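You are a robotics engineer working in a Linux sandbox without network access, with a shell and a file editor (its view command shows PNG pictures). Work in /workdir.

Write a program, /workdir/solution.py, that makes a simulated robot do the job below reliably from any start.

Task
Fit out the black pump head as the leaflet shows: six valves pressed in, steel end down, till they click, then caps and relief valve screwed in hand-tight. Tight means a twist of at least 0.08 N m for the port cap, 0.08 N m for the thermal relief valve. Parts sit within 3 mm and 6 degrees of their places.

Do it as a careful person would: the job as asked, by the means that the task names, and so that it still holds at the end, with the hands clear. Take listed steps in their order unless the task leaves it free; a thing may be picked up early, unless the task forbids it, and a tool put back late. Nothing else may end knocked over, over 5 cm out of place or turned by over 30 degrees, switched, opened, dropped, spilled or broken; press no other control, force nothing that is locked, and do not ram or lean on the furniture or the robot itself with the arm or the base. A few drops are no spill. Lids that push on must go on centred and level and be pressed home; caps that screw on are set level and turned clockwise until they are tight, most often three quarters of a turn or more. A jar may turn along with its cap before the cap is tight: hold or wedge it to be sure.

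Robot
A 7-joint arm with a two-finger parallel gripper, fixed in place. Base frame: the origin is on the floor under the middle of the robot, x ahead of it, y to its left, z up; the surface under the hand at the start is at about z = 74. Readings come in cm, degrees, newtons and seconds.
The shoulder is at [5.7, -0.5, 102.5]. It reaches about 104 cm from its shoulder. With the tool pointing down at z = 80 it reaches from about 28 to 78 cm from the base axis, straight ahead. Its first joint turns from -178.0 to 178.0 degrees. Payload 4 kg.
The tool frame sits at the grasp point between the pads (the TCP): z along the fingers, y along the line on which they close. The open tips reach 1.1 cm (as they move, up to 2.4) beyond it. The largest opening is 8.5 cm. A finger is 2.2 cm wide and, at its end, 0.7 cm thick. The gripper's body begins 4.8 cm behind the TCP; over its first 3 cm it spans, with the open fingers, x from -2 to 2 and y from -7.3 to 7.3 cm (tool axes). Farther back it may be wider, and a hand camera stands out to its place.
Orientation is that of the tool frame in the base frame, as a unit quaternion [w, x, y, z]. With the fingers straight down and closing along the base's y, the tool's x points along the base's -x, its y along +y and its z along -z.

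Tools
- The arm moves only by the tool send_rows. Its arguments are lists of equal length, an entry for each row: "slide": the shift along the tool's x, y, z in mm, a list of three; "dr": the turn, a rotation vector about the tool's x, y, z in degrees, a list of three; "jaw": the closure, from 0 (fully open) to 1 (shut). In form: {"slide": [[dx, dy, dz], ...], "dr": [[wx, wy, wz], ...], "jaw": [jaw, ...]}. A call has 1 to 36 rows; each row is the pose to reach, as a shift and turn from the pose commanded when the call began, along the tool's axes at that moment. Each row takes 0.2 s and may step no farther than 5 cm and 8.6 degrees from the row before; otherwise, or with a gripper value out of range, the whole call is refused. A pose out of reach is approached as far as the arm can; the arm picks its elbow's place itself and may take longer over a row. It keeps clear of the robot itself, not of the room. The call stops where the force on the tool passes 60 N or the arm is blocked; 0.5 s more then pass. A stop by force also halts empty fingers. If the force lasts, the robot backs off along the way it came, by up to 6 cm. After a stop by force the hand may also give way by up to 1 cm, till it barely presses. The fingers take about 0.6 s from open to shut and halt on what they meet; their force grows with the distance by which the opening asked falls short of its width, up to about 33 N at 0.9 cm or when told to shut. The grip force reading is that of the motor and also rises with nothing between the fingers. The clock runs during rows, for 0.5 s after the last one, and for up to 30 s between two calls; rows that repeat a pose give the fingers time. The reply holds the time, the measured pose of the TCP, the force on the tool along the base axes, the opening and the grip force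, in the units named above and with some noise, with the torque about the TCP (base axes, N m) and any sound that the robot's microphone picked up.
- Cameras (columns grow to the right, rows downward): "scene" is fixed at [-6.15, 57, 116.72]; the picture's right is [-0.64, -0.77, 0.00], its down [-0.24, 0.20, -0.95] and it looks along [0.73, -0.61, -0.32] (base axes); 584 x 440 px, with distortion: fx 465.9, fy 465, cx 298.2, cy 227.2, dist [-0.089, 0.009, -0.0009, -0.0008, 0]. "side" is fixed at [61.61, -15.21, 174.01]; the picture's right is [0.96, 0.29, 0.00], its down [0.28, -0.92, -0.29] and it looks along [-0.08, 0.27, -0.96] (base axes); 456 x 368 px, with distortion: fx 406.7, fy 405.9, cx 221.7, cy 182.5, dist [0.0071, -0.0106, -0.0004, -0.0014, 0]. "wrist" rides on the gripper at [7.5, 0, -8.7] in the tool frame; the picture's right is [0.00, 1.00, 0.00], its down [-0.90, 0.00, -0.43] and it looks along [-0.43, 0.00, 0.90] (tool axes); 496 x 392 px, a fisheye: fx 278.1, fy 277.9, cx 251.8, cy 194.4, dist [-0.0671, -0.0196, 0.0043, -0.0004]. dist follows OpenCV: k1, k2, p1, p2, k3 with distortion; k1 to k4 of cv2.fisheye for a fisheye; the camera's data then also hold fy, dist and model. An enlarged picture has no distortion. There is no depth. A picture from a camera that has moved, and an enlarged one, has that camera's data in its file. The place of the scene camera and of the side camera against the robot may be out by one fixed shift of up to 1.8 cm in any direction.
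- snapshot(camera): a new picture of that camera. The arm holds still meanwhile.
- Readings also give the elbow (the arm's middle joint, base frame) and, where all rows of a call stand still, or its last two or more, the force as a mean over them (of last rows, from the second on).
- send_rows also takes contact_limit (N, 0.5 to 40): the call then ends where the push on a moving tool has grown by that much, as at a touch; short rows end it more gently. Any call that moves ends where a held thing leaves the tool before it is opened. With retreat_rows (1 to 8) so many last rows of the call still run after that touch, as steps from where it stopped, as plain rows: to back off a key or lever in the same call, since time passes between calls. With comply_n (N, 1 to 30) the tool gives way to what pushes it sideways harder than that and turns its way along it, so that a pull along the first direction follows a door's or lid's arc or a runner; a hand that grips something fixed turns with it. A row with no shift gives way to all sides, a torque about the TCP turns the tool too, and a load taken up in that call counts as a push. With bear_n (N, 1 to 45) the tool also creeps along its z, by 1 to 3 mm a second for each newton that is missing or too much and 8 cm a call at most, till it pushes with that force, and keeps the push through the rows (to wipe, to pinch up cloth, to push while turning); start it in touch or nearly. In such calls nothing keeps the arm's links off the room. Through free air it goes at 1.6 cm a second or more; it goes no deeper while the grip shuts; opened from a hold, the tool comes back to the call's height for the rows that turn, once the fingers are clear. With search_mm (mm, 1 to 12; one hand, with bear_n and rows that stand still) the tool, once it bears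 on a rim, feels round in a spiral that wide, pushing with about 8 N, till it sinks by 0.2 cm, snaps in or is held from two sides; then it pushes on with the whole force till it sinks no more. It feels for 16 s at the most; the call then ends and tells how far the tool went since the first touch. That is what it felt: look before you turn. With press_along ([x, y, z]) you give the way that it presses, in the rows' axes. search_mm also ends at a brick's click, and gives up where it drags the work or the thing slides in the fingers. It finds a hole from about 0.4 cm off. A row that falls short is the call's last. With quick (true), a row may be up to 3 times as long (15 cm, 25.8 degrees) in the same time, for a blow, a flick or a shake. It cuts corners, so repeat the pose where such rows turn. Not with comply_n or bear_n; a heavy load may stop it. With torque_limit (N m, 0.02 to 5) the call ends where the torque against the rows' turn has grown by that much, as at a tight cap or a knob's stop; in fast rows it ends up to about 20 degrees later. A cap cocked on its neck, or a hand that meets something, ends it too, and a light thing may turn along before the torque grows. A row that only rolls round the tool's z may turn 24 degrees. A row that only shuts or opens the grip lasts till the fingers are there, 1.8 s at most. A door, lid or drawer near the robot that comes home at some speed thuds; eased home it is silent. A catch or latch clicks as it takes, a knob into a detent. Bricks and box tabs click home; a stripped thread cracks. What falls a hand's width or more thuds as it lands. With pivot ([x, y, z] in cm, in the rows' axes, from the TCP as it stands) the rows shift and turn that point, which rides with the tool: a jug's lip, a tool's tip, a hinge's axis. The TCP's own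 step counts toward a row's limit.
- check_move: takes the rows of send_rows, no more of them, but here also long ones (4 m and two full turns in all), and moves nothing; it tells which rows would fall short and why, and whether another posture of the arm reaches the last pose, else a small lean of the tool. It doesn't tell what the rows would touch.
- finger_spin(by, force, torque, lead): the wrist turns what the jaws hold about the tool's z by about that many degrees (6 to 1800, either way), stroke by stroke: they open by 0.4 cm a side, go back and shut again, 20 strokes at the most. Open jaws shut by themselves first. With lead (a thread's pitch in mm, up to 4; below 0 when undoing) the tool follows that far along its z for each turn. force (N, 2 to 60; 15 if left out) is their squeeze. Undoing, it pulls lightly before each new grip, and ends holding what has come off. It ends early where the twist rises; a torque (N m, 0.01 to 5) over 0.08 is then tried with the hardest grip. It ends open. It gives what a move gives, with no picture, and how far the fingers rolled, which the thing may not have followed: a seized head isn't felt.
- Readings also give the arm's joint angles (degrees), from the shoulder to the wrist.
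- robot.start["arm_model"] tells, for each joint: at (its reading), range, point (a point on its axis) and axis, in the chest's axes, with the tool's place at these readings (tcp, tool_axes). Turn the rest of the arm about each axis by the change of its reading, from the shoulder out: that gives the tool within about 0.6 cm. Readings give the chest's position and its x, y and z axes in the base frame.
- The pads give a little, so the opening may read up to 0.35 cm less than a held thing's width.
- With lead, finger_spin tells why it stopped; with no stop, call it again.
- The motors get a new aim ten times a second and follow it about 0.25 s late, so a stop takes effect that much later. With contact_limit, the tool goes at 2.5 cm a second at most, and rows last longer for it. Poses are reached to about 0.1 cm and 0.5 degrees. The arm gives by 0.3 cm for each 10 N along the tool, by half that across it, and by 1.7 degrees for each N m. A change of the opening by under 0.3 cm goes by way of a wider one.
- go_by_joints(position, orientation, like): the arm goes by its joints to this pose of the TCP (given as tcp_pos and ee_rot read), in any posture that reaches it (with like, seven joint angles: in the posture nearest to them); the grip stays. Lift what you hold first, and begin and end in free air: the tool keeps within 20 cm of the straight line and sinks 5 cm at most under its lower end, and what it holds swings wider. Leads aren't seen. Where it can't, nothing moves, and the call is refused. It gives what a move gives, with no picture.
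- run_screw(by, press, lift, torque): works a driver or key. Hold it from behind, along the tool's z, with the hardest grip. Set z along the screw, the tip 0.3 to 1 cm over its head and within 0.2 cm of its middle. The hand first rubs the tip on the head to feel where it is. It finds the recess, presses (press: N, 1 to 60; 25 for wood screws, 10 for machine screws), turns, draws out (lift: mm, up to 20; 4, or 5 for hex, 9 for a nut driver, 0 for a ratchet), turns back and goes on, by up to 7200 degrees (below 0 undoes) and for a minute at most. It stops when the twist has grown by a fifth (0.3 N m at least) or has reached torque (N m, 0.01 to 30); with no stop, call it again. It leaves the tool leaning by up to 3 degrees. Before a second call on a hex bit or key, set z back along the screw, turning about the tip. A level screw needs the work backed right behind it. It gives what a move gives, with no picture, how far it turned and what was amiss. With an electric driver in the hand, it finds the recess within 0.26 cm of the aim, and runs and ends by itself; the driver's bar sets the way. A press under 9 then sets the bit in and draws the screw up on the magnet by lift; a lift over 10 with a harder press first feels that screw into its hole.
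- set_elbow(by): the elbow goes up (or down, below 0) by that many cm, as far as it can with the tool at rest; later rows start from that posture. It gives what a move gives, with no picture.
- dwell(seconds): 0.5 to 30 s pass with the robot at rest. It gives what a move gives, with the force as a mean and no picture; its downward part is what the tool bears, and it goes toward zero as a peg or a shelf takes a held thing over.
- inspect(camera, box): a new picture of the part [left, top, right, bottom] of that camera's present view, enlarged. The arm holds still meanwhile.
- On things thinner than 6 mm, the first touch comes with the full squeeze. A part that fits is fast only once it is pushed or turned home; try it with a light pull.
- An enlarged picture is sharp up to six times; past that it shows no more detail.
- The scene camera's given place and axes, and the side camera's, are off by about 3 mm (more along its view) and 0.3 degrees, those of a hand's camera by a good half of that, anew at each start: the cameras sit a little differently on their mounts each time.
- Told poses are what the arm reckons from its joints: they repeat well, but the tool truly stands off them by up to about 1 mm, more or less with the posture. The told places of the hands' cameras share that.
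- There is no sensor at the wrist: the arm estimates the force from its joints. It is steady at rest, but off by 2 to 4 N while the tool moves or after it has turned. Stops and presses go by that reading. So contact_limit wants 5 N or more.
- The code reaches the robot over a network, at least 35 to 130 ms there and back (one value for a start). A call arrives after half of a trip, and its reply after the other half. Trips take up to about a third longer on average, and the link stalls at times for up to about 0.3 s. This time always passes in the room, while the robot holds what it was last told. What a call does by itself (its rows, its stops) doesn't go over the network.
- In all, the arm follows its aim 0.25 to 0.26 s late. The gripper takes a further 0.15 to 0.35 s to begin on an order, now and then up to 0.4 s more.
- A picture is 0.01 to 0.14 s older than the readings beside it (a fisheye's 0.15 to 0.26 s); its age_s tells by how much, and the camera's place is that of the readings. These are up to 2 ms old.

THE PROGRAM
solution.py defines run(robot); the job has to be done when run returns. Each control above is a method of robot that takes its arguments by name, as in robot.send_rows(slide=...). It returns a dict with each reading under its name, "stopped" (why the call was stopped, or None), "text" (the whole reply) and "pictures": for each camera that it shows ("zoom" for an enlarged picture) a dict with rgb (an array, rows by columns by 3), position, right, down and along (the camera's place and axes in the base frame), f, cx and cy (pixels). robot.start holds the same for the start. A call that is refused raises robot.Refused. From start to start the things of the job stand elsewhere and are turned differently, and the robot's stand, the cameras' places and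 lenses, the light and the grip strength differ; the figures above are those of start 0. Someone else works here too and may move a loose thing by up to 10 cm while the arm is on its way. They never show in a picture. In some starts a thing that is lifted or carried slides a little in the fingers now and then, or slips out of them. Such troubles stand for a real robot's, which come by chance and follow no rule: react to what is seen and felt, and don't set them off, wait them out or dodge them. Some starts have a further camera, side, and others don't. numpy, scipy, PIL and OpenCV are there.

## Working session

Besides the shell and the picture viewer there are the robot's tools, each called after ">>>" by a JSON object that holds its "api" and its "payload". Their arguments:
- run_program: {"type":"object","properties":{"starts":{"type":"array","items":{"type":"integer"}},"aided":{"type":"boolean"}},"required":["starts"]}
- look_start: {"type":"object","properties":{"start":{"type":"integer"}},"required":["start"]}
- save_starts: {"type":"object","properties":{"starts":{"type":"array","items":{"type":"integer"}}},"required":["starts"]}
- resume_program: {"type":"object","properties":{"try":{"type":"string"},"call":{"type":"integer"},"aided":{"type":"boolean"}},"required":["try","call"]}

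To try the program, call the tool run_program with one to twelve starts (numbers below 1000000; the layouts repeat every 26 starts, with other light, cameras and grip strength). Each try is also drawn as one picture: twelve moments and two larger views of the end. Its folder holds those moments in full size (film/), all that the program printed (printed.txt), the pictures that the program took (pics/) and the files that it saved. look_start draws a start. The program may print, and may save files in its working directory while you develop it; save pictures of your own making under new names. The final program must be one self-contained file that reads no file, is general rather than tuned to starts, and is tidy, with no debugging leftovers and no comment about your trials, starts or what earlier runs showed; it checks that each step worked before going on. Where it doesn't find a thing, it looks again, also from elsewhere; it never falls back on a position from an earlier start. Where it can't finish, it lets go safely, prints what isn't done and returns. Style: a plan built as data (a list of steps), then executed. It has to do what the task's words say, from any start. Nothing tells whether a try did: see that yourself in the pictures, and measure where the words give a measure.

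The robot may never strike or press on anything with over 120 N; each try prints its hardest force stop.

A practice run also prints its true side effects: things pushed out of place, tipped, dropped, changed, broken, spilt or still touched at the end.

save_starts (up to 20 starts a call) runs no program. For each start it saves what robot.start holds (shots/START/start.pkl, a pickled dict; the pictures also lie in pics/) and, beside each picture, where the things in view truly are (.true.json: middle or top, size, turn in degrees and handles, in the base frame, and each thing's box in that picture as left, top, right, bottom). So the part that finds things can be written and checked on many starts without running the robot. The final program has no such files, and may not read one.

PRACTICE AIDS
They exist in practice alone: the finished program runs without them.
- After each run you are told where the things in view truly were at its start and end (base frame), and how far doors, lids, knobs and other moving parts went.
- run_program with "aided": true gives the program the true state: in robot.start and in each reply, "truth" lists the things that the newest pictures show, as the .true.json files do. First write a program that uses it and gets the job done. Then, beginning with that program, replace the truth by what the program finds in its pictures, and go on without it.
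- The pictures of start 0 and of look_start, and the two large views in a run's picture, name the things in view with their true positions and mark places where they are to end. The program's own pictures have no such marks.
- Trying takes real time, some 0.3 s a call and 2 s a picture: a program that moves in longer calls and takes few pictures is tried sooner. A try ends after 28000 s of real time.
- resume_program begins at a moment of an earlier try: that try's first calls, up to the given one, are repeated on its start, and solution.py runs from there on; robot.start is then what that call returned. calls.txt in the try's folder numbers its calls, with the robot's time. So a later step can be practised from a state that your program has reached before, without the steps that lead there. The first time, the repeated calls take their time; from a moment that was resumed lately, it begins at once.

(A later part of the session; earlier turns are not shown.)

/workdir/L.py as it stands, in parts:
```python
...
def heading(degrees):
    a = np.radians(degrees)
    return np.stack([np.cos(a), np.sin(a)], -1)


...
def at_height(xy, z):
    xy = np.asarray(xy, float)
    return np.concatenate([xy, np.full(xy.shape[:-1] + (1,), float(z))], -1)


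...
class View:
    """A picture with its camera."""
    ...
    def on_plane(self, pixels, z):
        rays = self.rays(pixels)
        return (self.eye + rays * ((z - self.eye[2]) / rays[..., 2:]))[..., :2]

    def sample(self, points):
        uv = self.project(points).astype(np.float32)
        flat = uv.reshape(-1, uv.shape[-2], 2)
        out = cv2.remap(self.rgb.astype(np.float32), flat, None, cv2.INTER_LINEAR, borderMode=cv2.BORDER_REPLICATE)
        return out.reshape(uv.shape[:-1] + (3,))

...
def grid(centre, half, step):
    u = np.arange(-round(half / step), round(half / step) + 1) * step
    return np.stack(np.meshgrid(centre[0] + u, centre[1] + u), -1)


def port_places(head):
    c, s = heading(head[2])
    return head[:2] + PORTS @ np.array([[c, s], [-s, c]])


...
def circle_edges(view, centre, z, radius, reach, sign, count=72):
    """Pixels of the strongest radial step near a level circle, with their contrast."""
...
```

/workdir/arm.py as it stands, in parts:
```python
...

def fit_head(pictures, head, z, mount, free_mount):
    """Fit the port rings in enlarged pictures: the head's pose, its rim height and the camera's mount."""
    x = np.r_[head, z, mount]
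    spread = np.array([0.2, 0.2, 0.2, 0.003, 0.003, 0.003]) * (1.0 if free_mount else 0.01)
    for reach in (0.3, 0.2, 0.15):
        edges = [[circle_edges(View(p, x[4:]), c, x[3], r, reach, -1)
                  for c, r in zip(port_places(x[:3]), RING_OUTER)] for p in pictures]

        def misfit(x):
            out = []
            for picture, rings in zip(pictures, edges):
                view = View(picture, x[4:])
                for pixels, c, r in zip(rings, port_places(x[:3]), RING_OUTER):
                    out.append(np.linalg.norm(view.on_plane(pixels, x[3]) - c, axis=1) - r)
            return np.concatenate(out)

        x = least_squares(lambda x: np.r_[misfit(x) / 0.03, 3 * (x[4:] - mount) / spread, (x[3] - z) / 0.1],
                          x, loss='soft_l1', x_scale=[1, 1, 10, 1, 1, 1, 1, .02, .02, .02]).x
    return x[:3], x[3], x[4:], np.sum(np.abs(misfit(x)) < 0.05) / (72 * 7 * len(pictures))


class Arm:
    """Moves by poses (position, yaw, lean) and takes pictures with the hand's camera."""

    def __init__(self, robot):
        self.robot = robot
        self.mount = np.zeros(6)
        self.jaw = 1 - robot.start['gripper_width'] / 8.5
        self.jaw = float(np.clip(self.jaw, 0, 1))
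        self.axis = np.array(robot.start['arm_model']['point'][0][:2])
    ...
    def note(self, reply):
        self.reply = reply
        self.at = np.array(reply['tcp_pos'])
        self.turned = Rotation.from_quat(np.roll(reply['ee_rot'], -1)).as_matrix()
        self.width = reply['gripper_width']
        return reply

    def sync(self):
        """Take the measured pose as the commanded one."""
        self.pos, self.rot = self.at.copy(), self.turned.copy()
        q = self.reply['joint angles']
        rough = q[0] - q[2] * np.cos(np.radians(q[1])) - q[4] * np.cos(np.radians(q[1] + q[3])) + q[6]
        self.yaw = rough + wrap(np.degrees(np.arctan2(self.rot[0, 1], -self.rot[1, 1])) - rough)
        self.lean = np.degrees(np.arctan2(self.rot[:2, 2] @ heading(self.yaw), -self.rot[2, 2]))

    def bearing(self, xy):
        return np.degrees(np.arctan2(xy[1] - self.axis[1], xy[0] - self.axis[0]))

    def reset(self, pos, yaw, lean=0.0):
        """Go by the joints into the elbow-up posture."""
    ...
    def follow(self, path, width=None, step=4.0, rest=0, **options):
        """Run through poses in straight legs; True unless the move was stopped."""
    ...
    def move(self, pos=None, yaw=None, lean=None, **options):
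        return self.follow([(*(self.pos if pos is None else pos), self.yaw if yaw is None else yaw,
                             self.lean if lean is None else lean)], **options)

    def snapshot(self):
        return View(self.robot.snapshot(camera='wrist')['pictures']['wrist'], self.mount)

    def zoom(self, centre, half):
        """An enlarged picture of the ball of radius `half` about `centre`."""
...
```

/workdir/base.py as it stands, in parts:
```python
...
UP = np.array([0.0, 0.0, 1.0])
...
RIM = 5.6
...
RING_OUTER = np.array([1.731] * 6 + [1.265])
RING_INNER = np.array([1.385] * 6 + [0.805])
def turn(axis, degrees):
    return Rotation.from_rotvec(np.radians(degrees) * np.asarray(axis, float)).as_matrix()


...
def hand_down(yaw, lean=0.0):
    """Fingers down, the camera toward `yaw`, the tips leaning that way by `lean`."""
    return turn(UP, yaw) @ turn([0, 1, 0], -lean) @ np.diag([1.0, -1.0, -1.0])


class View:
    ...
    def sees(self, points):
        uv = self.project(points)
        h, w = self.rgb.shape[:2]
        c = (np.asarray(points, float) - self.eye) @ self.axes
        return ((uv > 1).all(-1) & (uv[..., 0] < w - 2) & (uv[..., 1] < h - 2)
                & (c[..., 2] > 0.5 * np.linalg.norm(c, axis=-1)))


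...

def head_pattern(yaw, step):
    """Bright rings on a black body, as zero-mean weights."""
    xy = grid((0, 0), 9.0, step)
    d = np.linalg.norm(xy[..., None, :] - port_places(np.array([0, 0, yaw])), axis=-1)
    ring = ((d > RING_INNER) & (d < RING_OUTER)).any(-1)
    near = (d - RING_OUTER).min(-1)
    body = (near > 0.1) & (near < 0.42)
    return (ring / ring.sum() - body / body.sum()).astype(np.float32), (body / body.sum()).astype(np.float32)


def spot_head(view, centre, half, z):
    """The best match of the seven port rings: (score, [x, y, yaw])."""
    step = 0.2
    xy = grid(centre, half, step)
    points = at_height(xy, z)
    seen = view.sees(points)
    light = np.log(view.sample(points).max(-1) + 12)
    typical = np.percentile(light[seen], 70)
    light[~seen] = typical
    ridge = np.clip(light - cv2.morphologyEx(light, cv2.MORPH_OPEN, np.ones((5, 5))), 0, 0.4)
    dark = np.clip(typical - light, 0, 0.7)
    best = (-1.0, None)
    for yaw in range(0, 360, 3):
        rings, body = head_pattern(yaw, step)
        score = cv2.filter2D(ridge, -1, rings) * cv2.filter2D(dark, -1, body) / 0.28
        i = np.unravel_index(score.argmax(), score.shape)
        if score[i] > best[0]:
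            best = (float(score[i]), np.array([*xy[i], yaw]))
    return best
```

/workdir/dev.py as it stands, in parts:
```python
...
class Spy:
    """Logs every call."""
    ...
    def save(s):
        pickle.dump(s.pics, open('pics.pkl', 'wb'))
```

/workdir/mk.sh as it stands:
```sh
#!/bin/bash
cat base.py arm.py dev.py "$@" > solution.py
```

View /workdir/v/a.png

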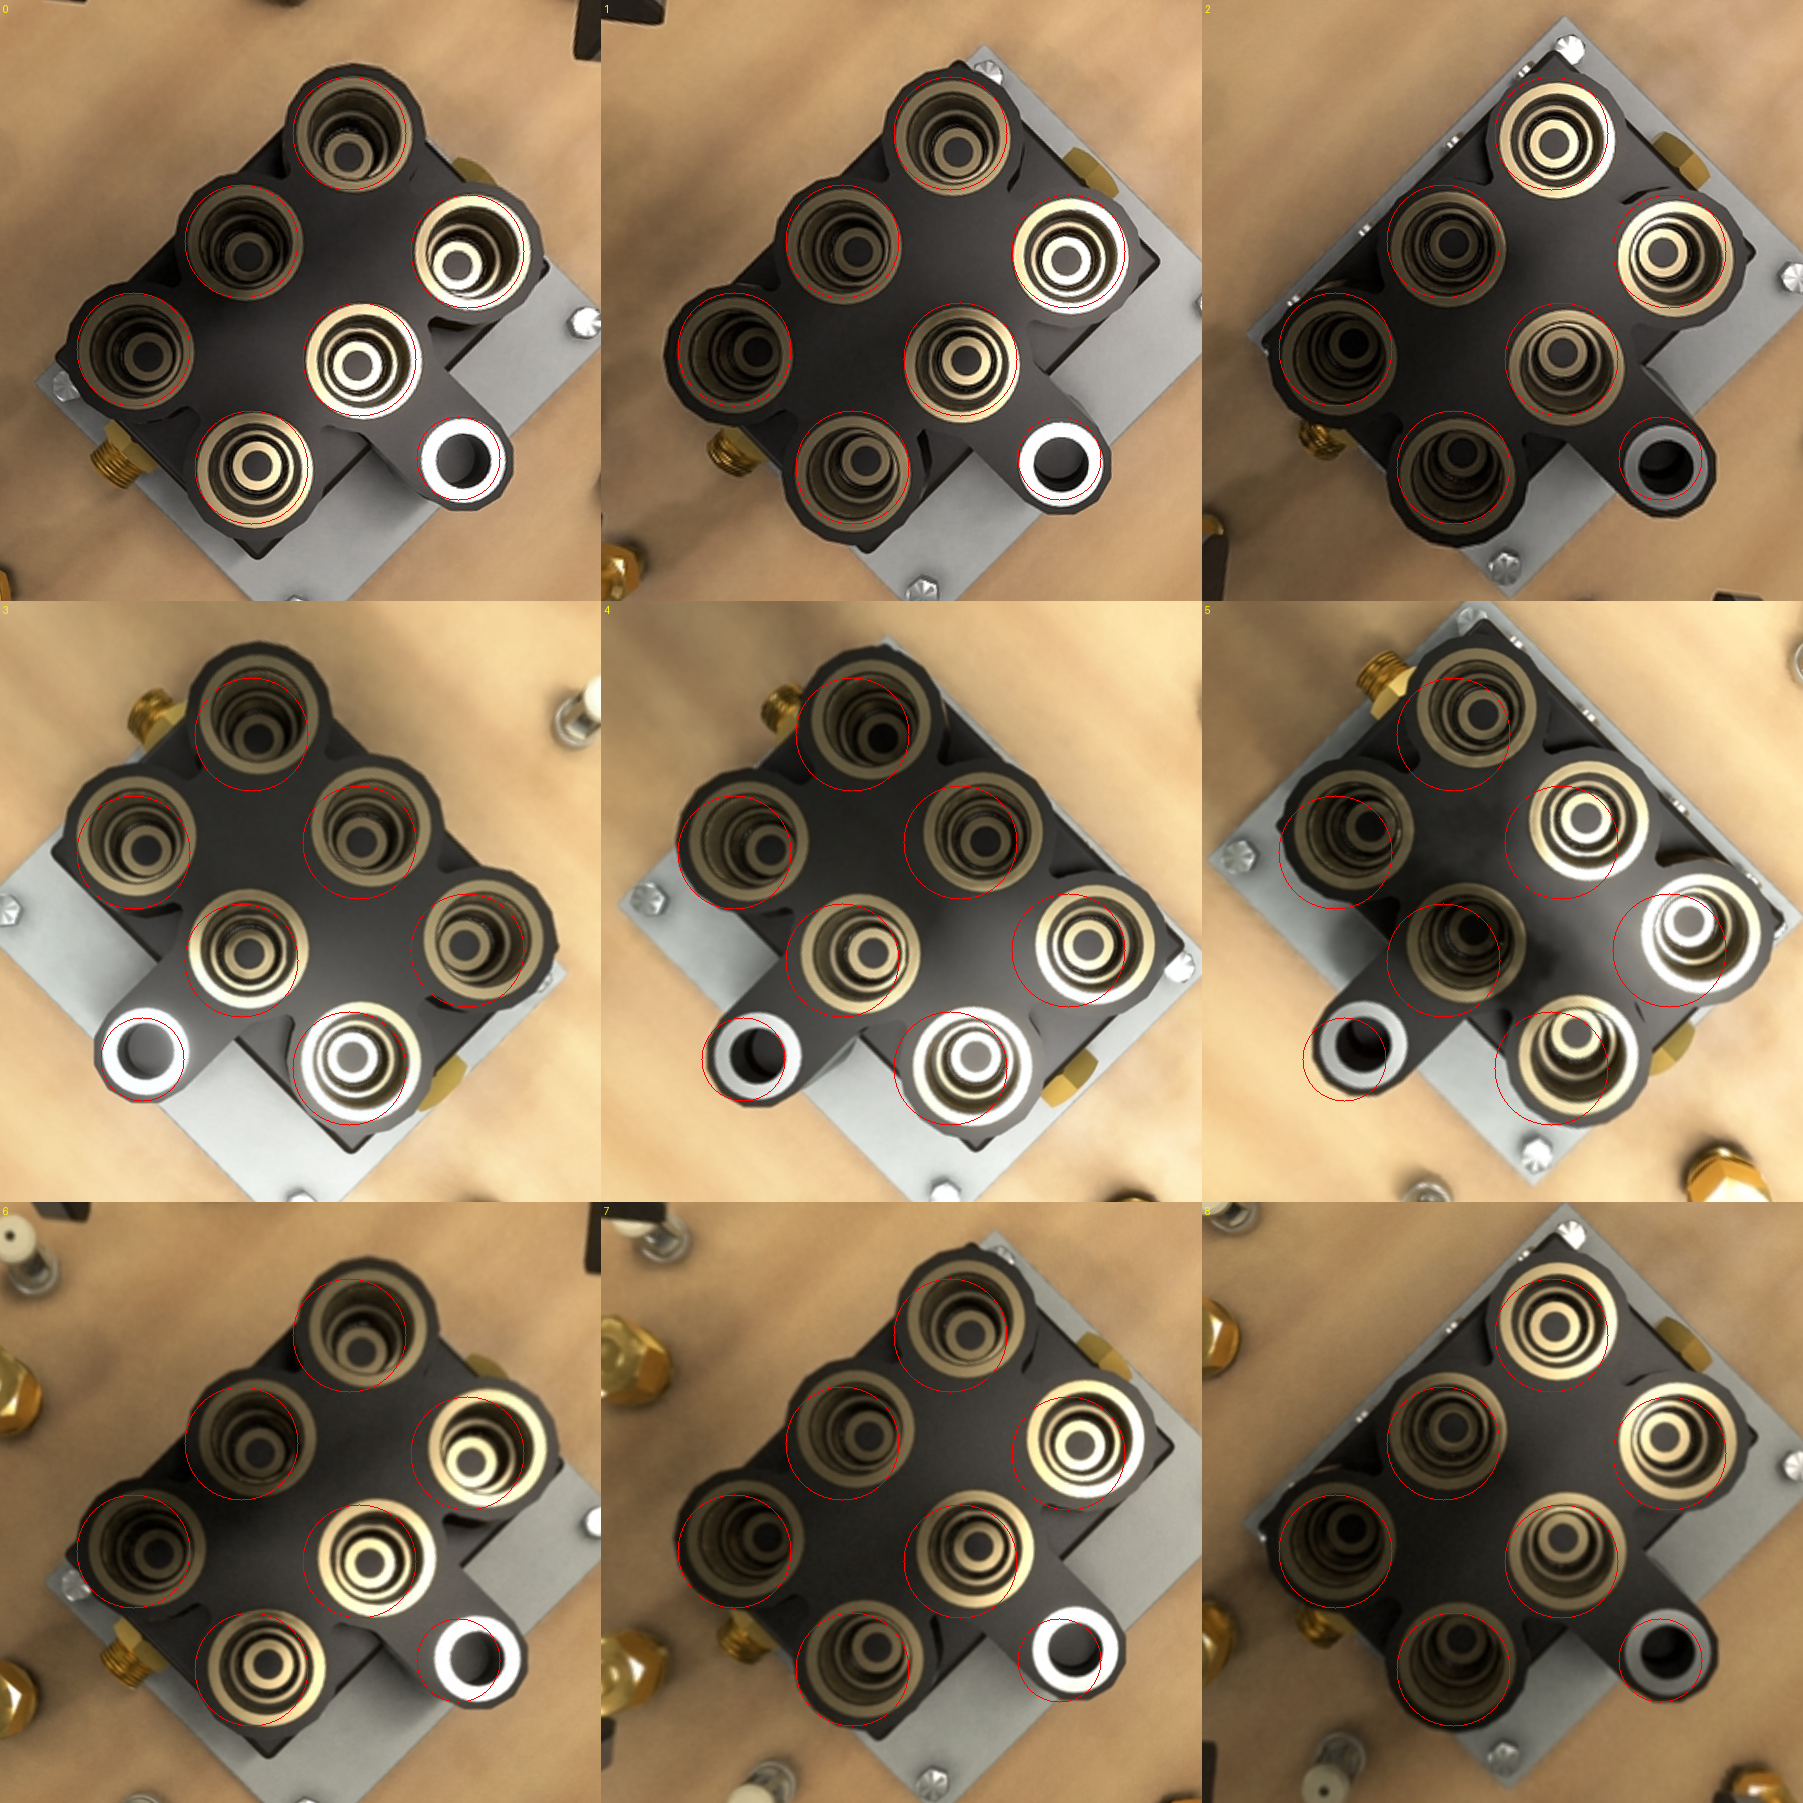

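View /workdir/v/b.png

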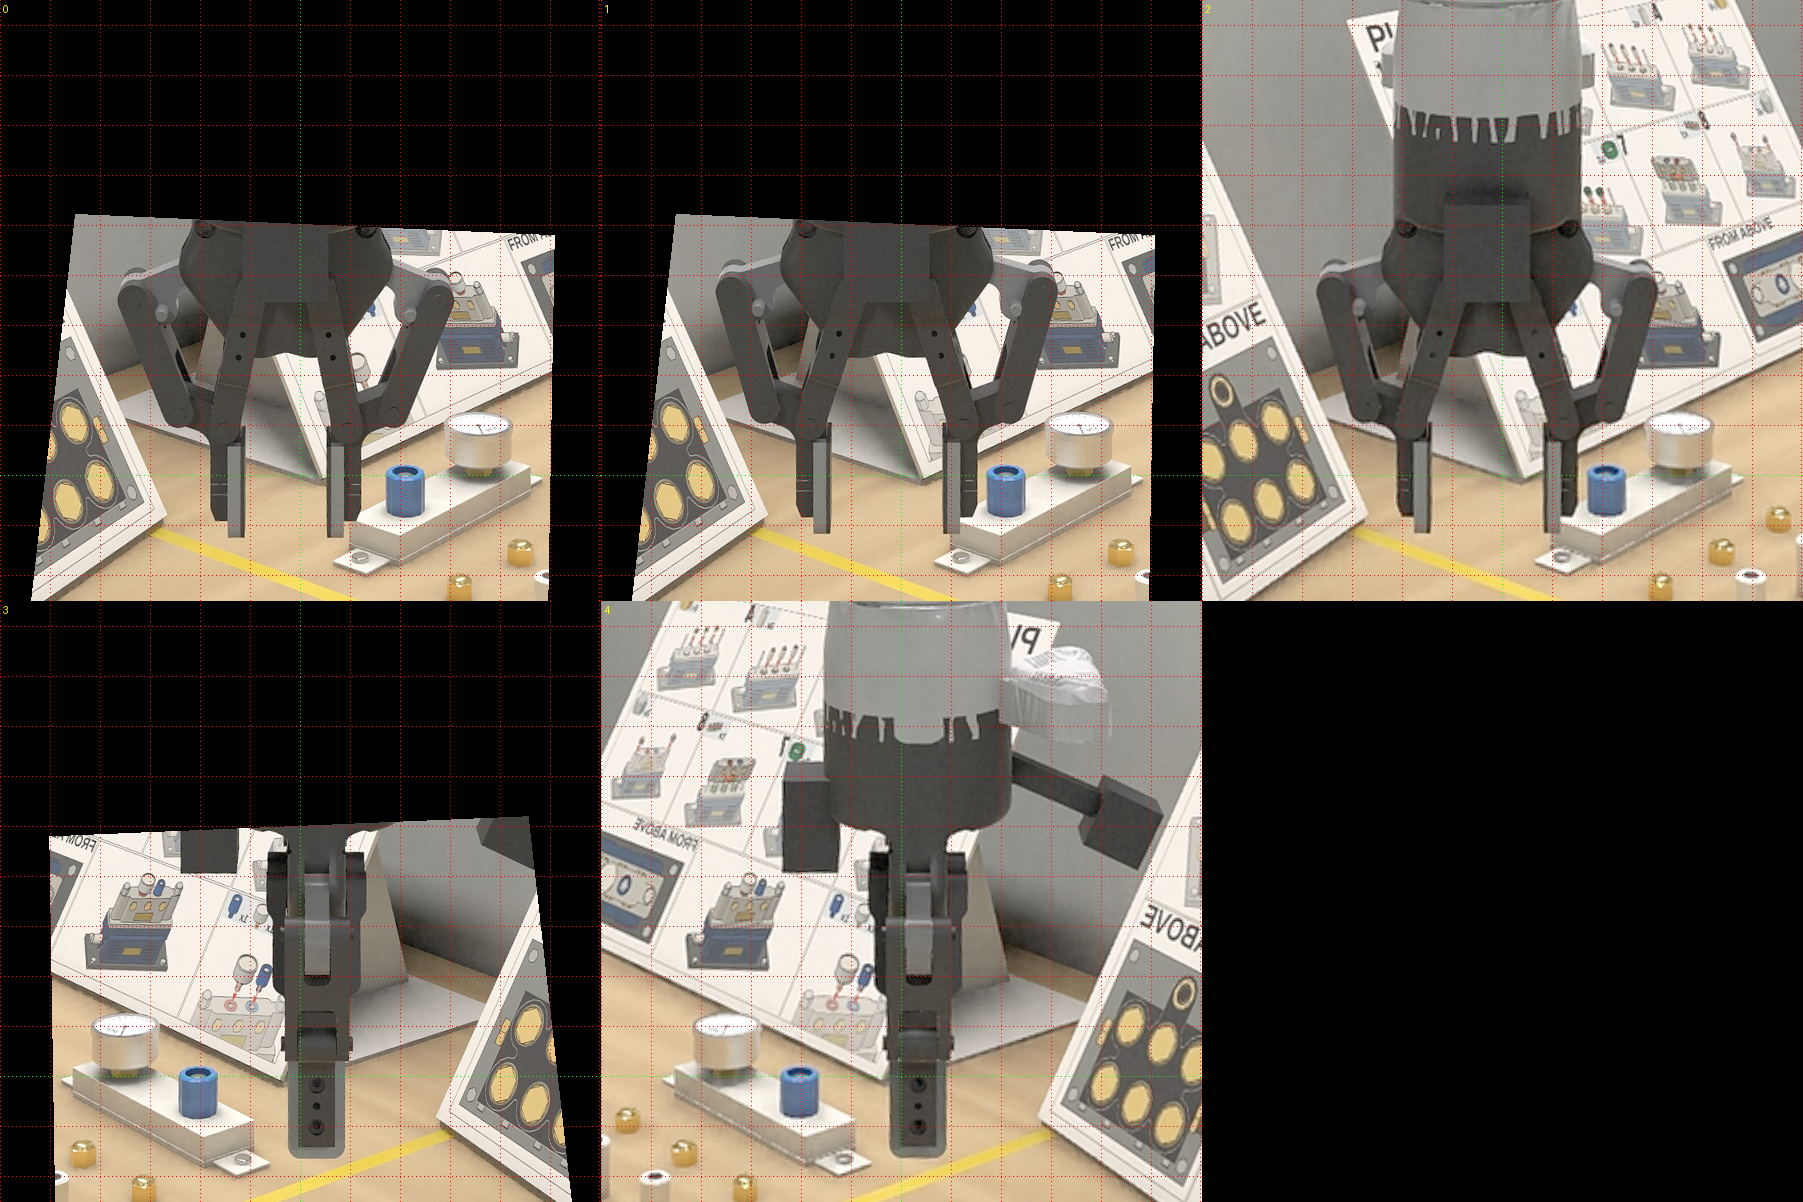

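```bash
cd /workdir; cat > t3.py <<'E'
from L import *
import L,pickle
heads=pickle.load(open('heads.pkl','rb'))
def cen(h,g):
    c,s=heading(h[2]);P=np.array([[-g[0],g[1]/2],[0,g[1]/2],[g[0],g[1]/2],[-g[0],-g[1]/2],[0,-g[1]/2],[g[0],-g[1]/2],[g[5],g[1]/2+g[2]]])
    return h[:2]+P@np.array([[c,s],[-s,c]])
def ring_near(v,c,z,radii):
    step=0.04;xy=grid(c,3.2,step);light=np.log(v.sample(at_height(xy,z)).mean(-1)+10)
    best=(-9,)
    d=np.linalg.norm(grid((0,0),2.4,step),axis=-1)
    ridge=np.clip(light-cv2.morphologyEx(light,cv2.MORPH_OPEN,np.ones((15,15))),0,0.4)
    for r in radii:
        a=(d<r)&(d>r-0.3);b=(d>r)&(d<r+0.25)
        s=cv2.filter2D(ridge,-1,(a/a.sum()-b/b.sum()).astype(np.float32));s[np.linalg.norm(xy-c,axis=-1)>1.1]=-9
        i=np.unravel_index(s.argmax(),s.shape)
        if s[i]>best[0]: best=(s[i],xy[i],r)
    return best
def bundle(pics,h,z=79.8):
    obs=[]
    for k,p in enumerate(pics):
        v=View(p)
        for i,c in enumerate(port_places(h)):
            s,c,r=ring_near(v,c,z,np.arange(1.5,2.1,0.05) if i<6 else np.arange(1.1,1.5,0.05))
            obs.append((k,i,circle_edges(v,c,z,r,0.15,-1)))
    def res(x):
        C=cen(x[:3],x[4:10]);V=[View(p,x[10:]) for p in pics]
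        return np.concatenate([(np.linalg.norm(V[k].on_plane(uv,x[3])-C[i],axis=1)-x[7 if i<6 else 8])/0.03 for k,i,uv in obs]+[3*x[10:]/[.2,.2,.02,.003,.003,.003]])
    s=least_squares(res,np.r_[h,z,4.6,5,4.2,1.73,1.27,0,np.zeros(6)],loss='soft_l1',x_scale='jac')
    return s.x,np.mean(abs(s.fun)<1)
np.set_printoptions(precision=3,suppress=True,linewidth=200)
if __name__=='__main__':
  for i in (1,2,3,4):
    P=pickle.load(open(f'runs/007_start{i}/pics.pkl','rb'))
    print(i,*bundle([e['pic'] for e in P[-3:]],heads[i]))
E
python3 t3.py; python3 - <<'E'
import json,glob
for i in range(29):
    T={}
    for f in glob.glob(f'/workdir/shots/{i}/pics/*.true.json'):
        for t in json.load(open(f))['things']: T[t['name']]=t['size']
    print(i,[T[k] for k in ('check valve','port cap','thermal relief valve')])
E
```

```text
1 [ 62.02   28.042 315.093  81.859   4.058   4.411   3.711   1.525   1.116   0.001  -0.02    0.392   0.001   0.001   0.003   0.   ] 0.996044825313118
2 [46.19  37.345 45.142 81.534  4.3    4.672  3.926  1.621  1.188 -0.001  0.175  0.552  0.    -0.001 -0.001 -0.   ] 0.9986824769433466
3 [ 53.817 -19.137 270.066  83.025   3.829   4.164   3.496   1.445   1.056  -0.001  -0.071   0.594   0.001   0.001  -0.     -0.   ] 0.9986824769433466
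4 [ 58.543  24.753 315.139  80.015   4.582   4.98    4.185   1.736   1.277   0.001  -0.165   0.166   0.      0.     -0.001  -0.   ] 0.9980237154150198
0 [[1.9, 1.9, 2.4], [2.7, 3.1, 2.2], [2.5, 2.2, 4.3]]
1 [[1.9, 1.9, 2.4], [2.7, 3.1, 2.2], [2.5, 2.2, 4.3]]
2 [[1.9, 1.9, 2.4], [2.7, 3.1, 2.2], [2.5, 2.2, 4.3]]
3 [[1.9, 1.9, 2.4], [2.7, 3.1, 2.2], [2.5, 2.2, 4.3]]
4 [[1.9, 1.9, 2.4], [2.7, 3.1, 2.2], [2.5, 2.2, 4.3]]
5 [[1.9, 1.9, 2.4], [2.7, 3.1, 2.2], [2.5, 2.2, 4.3]]
6 [[1.9, 1.9, 2.4], [2.7, 3.1, 2.2], [2.5, 2.2, 4.3]]
7 [[1.9, 1.9, 2.4], [2.7, 3.1, 2.2], [2.5, 2.2, 4.3]]
8 [[1.9, 1.9, 2.4], [2.7, 3.1, 2.2], [2.5, 2.2, 4.3]]
9 [[1.9, 1.9, 2.4], [2.7, 3.1, 2.2], [2.5, 2.2, 4.3]]
10 [[1.9, 1.9, 2.4], [2.7, 3.1, 2.2], [2.5, 2.2, 4.3]]
11 [[1.9, 1.9, 2.4], [2.7, 3.1, 2.2], [2.5, 2.2, 4.3]]
12 [[1.9, 1.9, 2.4], [2.7, 3.1, 2.2], [2.5, 2.2, 4.3]]
13 [[1.9, 1.9, 2.4], [2.7, 3.1, 2.2], [2.5, 2.2, 4.3]]
14 [[1.9, 1.9, 2.4], [2.7, 3.1, 2.2], [2.5, 2.2, 4.3]]
15 [[1.9, 1.9, 2.4], [2.7, 3.1, 2.2], [2.5, 2.2, 4.3]]
16 [[1.9, 1.9, 2.4], [2.7, 3.1, 2.2], [2.5, 2.2, 4.3]]
17 [[1.9, 1.9, 2.4], [2.7, 3.1, 2.2], [2.5, 2.2, 4.3]]
18 [[1.9, 1.9, 2.4], [2.7, 3.1, 2.2], [2.5, 2.2, 4.3]]
19 [[1.9, 1.9, 2.4], [2.7, 3.1, 2.2], [2.5, 2.2, 4.3]]
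20 [[1.9, 1.9, 2.4], [2.7, 3.1, 2.2], [2.5, 2.2, 4.3]]
21 [[1.9, 1.9, 2.4], [2.7, 3.1, 2.2], [2.5, 2.2, 4.3]]
22 [[1.9, 1.9, 2.4], [2.7, 3.1, 2.2], [2.5, 2.2, 4.3]]
23 [[1.9, 1.9, 2.4], [2.7, 3.1, 2.2], [2.5, 2.2, 4.3]]
24 [[1.9, 1.9, 2.4], [2.7, 3.1, 2.2], [2.5, 2.2, 4.3]]
25 [[1.9, 1.9, 2.4], [2.7, 3.1, 2.2], [2.5, 2.2, 4.3]]
26 [[1.9, 1.9, 2.4], [2.7, 3.1, 2.2], [2.5, 2.2, 4.3]]
27 [[1.9, 1.9, 2.4], [2.7, 3.1, 2.2], [2.5, 2.2, 4.3]]
28 [[1.9, 1.9, 2.4], [2.7, 3.1, 2.2], [2.5, 2.2, 4.3]]
```

```bash
cd /workdir; python3 - <<'E'
s=open('base.py').read()
i=s.index('def head_pattern');s=s[:i]+'''def head_pattern(yaw, step):
    """Weights for bright rings on a black body, and for that body alone."""
    d = np.linalg.norm(grid((0, 0), 8.6, step)[..., None, :] - port_places(np.array([0, 0, yaw])), axis=-1)
    ring = ((d > RING_INNER) & (d < RING_OUTER)).any(-1)
    gap = (d - RING_OUTER).min(-1)
    body = (gap > 0.1) & (gap < 0.42)
    return (ring / ring.sum() - body / body.sum()).astype(np.float32), (body / body.sum()).astype(np.float32)


def spot_head(view, centre, half, heights, yaws, step):
    """The best match of the seven port rings: (score, [x, y, yaw], rim height)."""
    xy = grid(centre, half, step)
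    patterns = [head_pattern(yaw, step) for yaw in yaws]
    best = (-1.0, None, None)
    for z in heights:
        points = at_height(xy, z)
        seen = view.sees(points)
        light = np.log(view.sample(points).max(-1) + 12)
        typical = np.percentile(light[seen], 75)
        light[~seen] = typical
        ridge = cv2.morphologyEx(light, cv2.MORPH_TOPHAT, np.ones((2 * round(0.4 / step) + 1,) * 2)).clip(0, 0.4)
        dark = np.clip(typical - light, 0, 0.7)
        for yaw, (rings, body) in zip(yaws, patterns):
            score = cv2.filter2D(ridge, -1, rings) * cv2.filter2D(dark, -1, body) / 0.28
            i = np.unravel_index(score.argmax(), score.shape)
            if score[i] > best[0]:
                best = (float(score[i]), np.array([*xy[i], yaw]), z)
    return best
'''
open('base.py','w').write(s)
s=open('arm.py').read()
i=s.index('def fit_head');j=s.index('class Arm')
s=s[:i]+'''def ring_edges(view, head, z):
    """Edge pixels of each port ring, starting from a rough pose of the head."""
    _, head, z = spot_head(view, head[:2], 12, z + np.arange(-1.2, 1.3, 0.3), head[2] + np.arange(-3, 3.1, 1.5), 0.1)
    return [circle_edges(view, c, z, r, 0.22, -1) for c, r in zip(port_places(head), RING_OUTER)]


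def fit_head(views, edges, head, z):
    """The head's pose and the camera's error on its mount, with the share of edges that agree."""
    def misfit(x):
        out = []
        for view, rings in zip(views, edges):
            view = View(view.picture, x[3:])
            out += [np.linalg.norm(view.on_plane(pixels, z) - c, axis=1) - r
                    for pixels, c, r in zip(rings, port_places(x[:3]), RING_OUTER)]
        return np.concatenate(out)

    spread = np.array([0.2, 0.2, 0.5, 0.003, 0.003, 0.003])
    x = least_squares(lambda x: np.r_[misfit(x) / 0.03, 3 * x[3:] / spread], np.r_[head, np.zeros(6)],
                      loss='soft_l1', x_scale='jac').x
    return x[:3], x[3:], np.sum(np.abs(misfit(x)) < 0.06) / (72 * 7 * len(views))


'''+s[j:]
open('arm.py','w').write(s)
E
cat > plan.py <<'E'


TIP = 2.35
ARM_SPAN, WRIST = 71.3, 30.95


def hand_points(width):
    """Points on the outline of the hand, in the tool's frame."""
    h = width / 2
    rows = [(1.1, h, TIP), (1.1, h + 0.7, TIP), (0.7, h + 1.35, 1.85), (1.1, h + 0.7, 0.5), (0.7, h + 1.4, 0.0),
            (1.4, h + 1.9, -1.4), (1.4, h + 3.3, -1.9), (1.6, h + 4.0, -4.0), (2.0, 7.0, -7.0), (2.0, 2.0, -4.8)]
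    points = [(i * x, j * y, z) for x, y, z in rows for i in (-1, -0.5, 0, 0.5, 1) for j in (-1, 1)]
    points += [(x, y, z) for x, z in ((-5.4, -7.5), (-3.7, -9.5), (6.5, -9.4), (9.0, -8.3), (9.8, -10.5), (7.7, -13.5))
               for y in (-1.7, 0, 1.7)]
    return np.array(points)


def block_gap(sideways, above):
    """Distance to an upright block, from the distances to its side and its top."""
    return np.where((sideways > 0) & (above > 0), np.hypot(sideways, above), np.maximum(sideways, above))


def head_gap(points, head, bench):
    c, s = heading(head[2])
    local = (points[..., :2] - head[:2]) @ np.array([[c, -s], [s, c]])
    blocks = (((0, 0), (6.9, 4.8), 7.3), ((0, 6.0), (1.7, 2.4), 5.7), ((0, 0), (9.2, 1.5), 3.8),
              ((0, 0), (6.0, 5.4), 2.6), ((0, 1.7), (8.8, 7.3), 1.0))
    return np.min([block_gap((np.abs(local - centre) - half).max(-1), points[..., 2] - bench - top)
                   for centre, half, top in blocks], 0)
E
cat > e6.py <<'E'
KINDS={'valve':dict(name='check valve',h=2.4,depth=0.85,open=3.2,w=1.63,sink=1.3,r=1.0),
       'cap':dict(name='port cap',h=2.2,depth=0.95,open=4.2,w=2.69,sink=0.2,r=1.6),
       'relief':dict(name='thermal relief valve',h=4.3,depth=1.3,open=3.2,w=1.5,sink=0.2,r=1.3)}
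def need_lean(a,pos,yaw):
    for lean in np.arange(0,36,1.0):
        w=np.array(pos)-WRIST*hand_down(yaw,lean)[:,2]
        if np.linalg.norm(w-[*a.axis,102.5])<ARM_SPAN: return lean
    return None
def run(robot):
    robot=Spy(robot)
    try: job(robot)
    finally: robot.save()
def job(robot):
    a=Arm(robot)
    world=[dict(t) for t in robot.start['truth']]
    def upd():
        for t in robot.truth or []:
            c=[w for w in world if w['name']==t['name']]
            if c:
                w=min(c,key=lambda w:np.linalg.norm(np.subtract(w['centre'],t['centre'])))
                if np.linalg.norm(np.subtract(w['centre'],t['centre']))<0.15: continue
            print('   changed',t)
    def held(k):
        T=[t for t in a.reply.get('truth') or robot.truth if t['name']==k['name']]
        if not T: print('   held: none');return
        t=min(T,key=lambda t:np.linalg.norm(t['centre']-a.at-3*a.turned[:,2]))
        print('   held',(a.turned.T@(t['centre']-a.at)).round(2),'tilt',t['tilt'],'yaw',t['yaw'],t['centre'])
    v=View(robot.start['pictures']['wrist'])
    sc,h,z=spot_head(v,v.eye[:2]+[8,0],45,[79.6],range(0,360,3),0.2);print(sc,h)
    b=a.bearing(h)
    a.reset([*(h[:2]-4*heading(b)),105],b)
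    robot.tag='survey'
    a.move(rest=1);a.snapshot()
    for y in (b-90,b+90):
        a.move([*(h[:2]+8*heading(y)-2*heading(b)),105],y,rest=2);a.snapshot()
    views=[];robot.tag='head'
    for y in (b+90,b,b-90):
        a.move([*(h[:2]-4*heading(y)),88],y,width=8.5,rest=2)
        views.append(a.zoom(at_height(h[:2],79.6),10))
    edges=[ring_edges(v,h,79.6) for v in views]
    h,m,q=fit_head(views,edges,h,79.6);print(h,m,q)
    spot=port_places(h)[[0,1,3,4]].mean(0)
    a.move([*spot,83.2],b,width=0)
    a.move([*spot,80.5],contact_limit=6,step=0.25)
    rim=a.at[2]-TIP;print('rim',rim)
    a.move([*spot,86.5])
    h,a.mount,q=fit_head(views,edges,h,rim);print('HEAD',h.tolist(),a.mount.tolist(),q,rim)
    bench=rim-RIM
    ports=port_places(h)
    for kind,pi in PLAN:
        k=KINDS[kind];robot.tag=f'{kind} {pi}';print('==',kind,pi)
        c=[w for w in world if w['name']==k['name'] and not w.get('used')]
        w=max(c,key=lambda w:np.linalg.norm(np.array(w['centre'][:2])-a.axis)) if pi%2==0 else c[0]
        w['used']=True
        xy=np.array(w['centre'][:2]);b=a.bearing(xy)
        p=[*(xy-4*heading(b)),86.5];l=need_lean(a,p,b)
        a.move(p,b,l,width=k['open'],rest=2)
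        a.zoom(at_height(xy,bench+1.5),3.5)
        T=[t for t in robot.truth if t['name']==k['name'] and t['centre'][2]<77]
        if not T: print('   MISSING');a.snapshot();continue
        t=min(T,key=lambda t:np.linalg.norm(np.array(t['centre'][:2])-xy))
        if np.linalg.norm(np.array(t['centre'][:2])-xy)>0.15: print('   MOVED',xy,t);a.snapshot()
        xy=np.array(t['centre'][:2]);b=a.bearing(xy)
        yaws=b+np.arange(-90,91,10) if kind!='cap' else [y for y in t['yaw']+90+60*np.arange(-9,9) if abs(y-b)<=100]
        best=None;tip=np.array([*xy,bench+k['h']-k['depth']])
        for y in yaws:
            l=need_lean(a,[*xy,86.5],y)
            if l is None: continue
            R=hand_down(y,l);pos=tip-(TIP-(0.3 if l>0 else 0)*l/20)*R[:,2]+[0,0,0.01*l];P=pos+hand_points(k['open'])@R.T
            g=head_gap(P,h,bench).min()
            for o in world:
                if not o.get('used'): g=min(g,block_gap(np.linalg.norm(P[:,:2]-o['centre'][:2],axis=1)-max(o['size'][:2])/2,P[:,2]-o['foot_top_z'][1]).min())
            s=min(g,1.0)-0.002*abs(y-b)-0.02*l
            if best is None or s>best[0]: best=(s,g,y,l,pos)
        s,g,y,l,pos=best;print('   grasp gap %.2f yaw %.0f lean %.0f'%(g,y-b,l))
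        a.follow([(*pos[:2],86.5,y,l),(*(pos+[0,0,3]),y,l)],rest=2)
        a.zoom(at_height(xy,bench+1.5),3);held(k)
        a.move(pos,contact_limit=8,step=0.5)
        a.move(width=0,rest=1);held(k)
        foot=at_height(xy,bench)-a.at;mid=a.turned.T@(foot+[0,0,k['h']-1])
        a.zoom(a.at+a.turned@mid,2.5)
        top=rim+2.8-foot[2]
        ok=a.move([*pos[:2],top],step=2.5);held(k)
        y2=y-b+a.bearing(ports[pi]);foot=turn(UP,y2-y)@foot
        goal=at_height(ports[pi],rim-k['sink'])-foot
        ok=ok and a.follow([(*goal[:2],top,y2,l),(*goal[:2],rim+1.6-foot[2],y2,l)],step=3,rest=2);held(k)
        if not ok or a.width<0.8:
            print('   LOST');robot.dwell(seconds=2);a.move([*a.pos[:2],95],lean=0,width=8.5,rest=2);a.snapshot();print(robot.truth);continue
        a.zoom(a.at+a.turned@mid,2.5)
        a.move(goal-[0,0,0.9],contact_limit=12 if kind=='valve' else 6,step=0.4);held(k)
        print('   end err',(a.at-goal).round(2))
        if kind!='valve' and SPIN:
            if l>0:
                a.move(width=k['open']);a.move([*ports[pi],rim-k['sink']+k['h']-k['depth']+TIP+0.1],lean=0,step=0.5)
            for i in range(3):
                a.note(robot.finger_spin(by=1400,force=20,torque=0.25,lead=1.5));a.sync();held(k)
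                if a.reply['stopped']: break
        a.move(width=k['open']-0.2)
        a.move([*a.pos[:2],86.5+(kind=='relief')*2]);held(k)
        if abs(a.reply['joint angles'][2])>25 or abs(a.yaw-a.bearing(a.pos))>100: a.reset([*a.pos[:2],92],a.bearing(a.pos))
    robot.tag='end'
    b=a.bearing(h)
    a.move([*(h[:2]-4*heading(b)),90],b,0,width=8.5,rest=2);a.zoom(at_height(h[:2],79.6),10)
PLAN=[('valve',i) for i in range(6)]+[('cap',i) for i in range(6)]+[('relief',6)]
SPIN=False
E
./mk.sh plan.py e6.py
```

```text
(no output)
```

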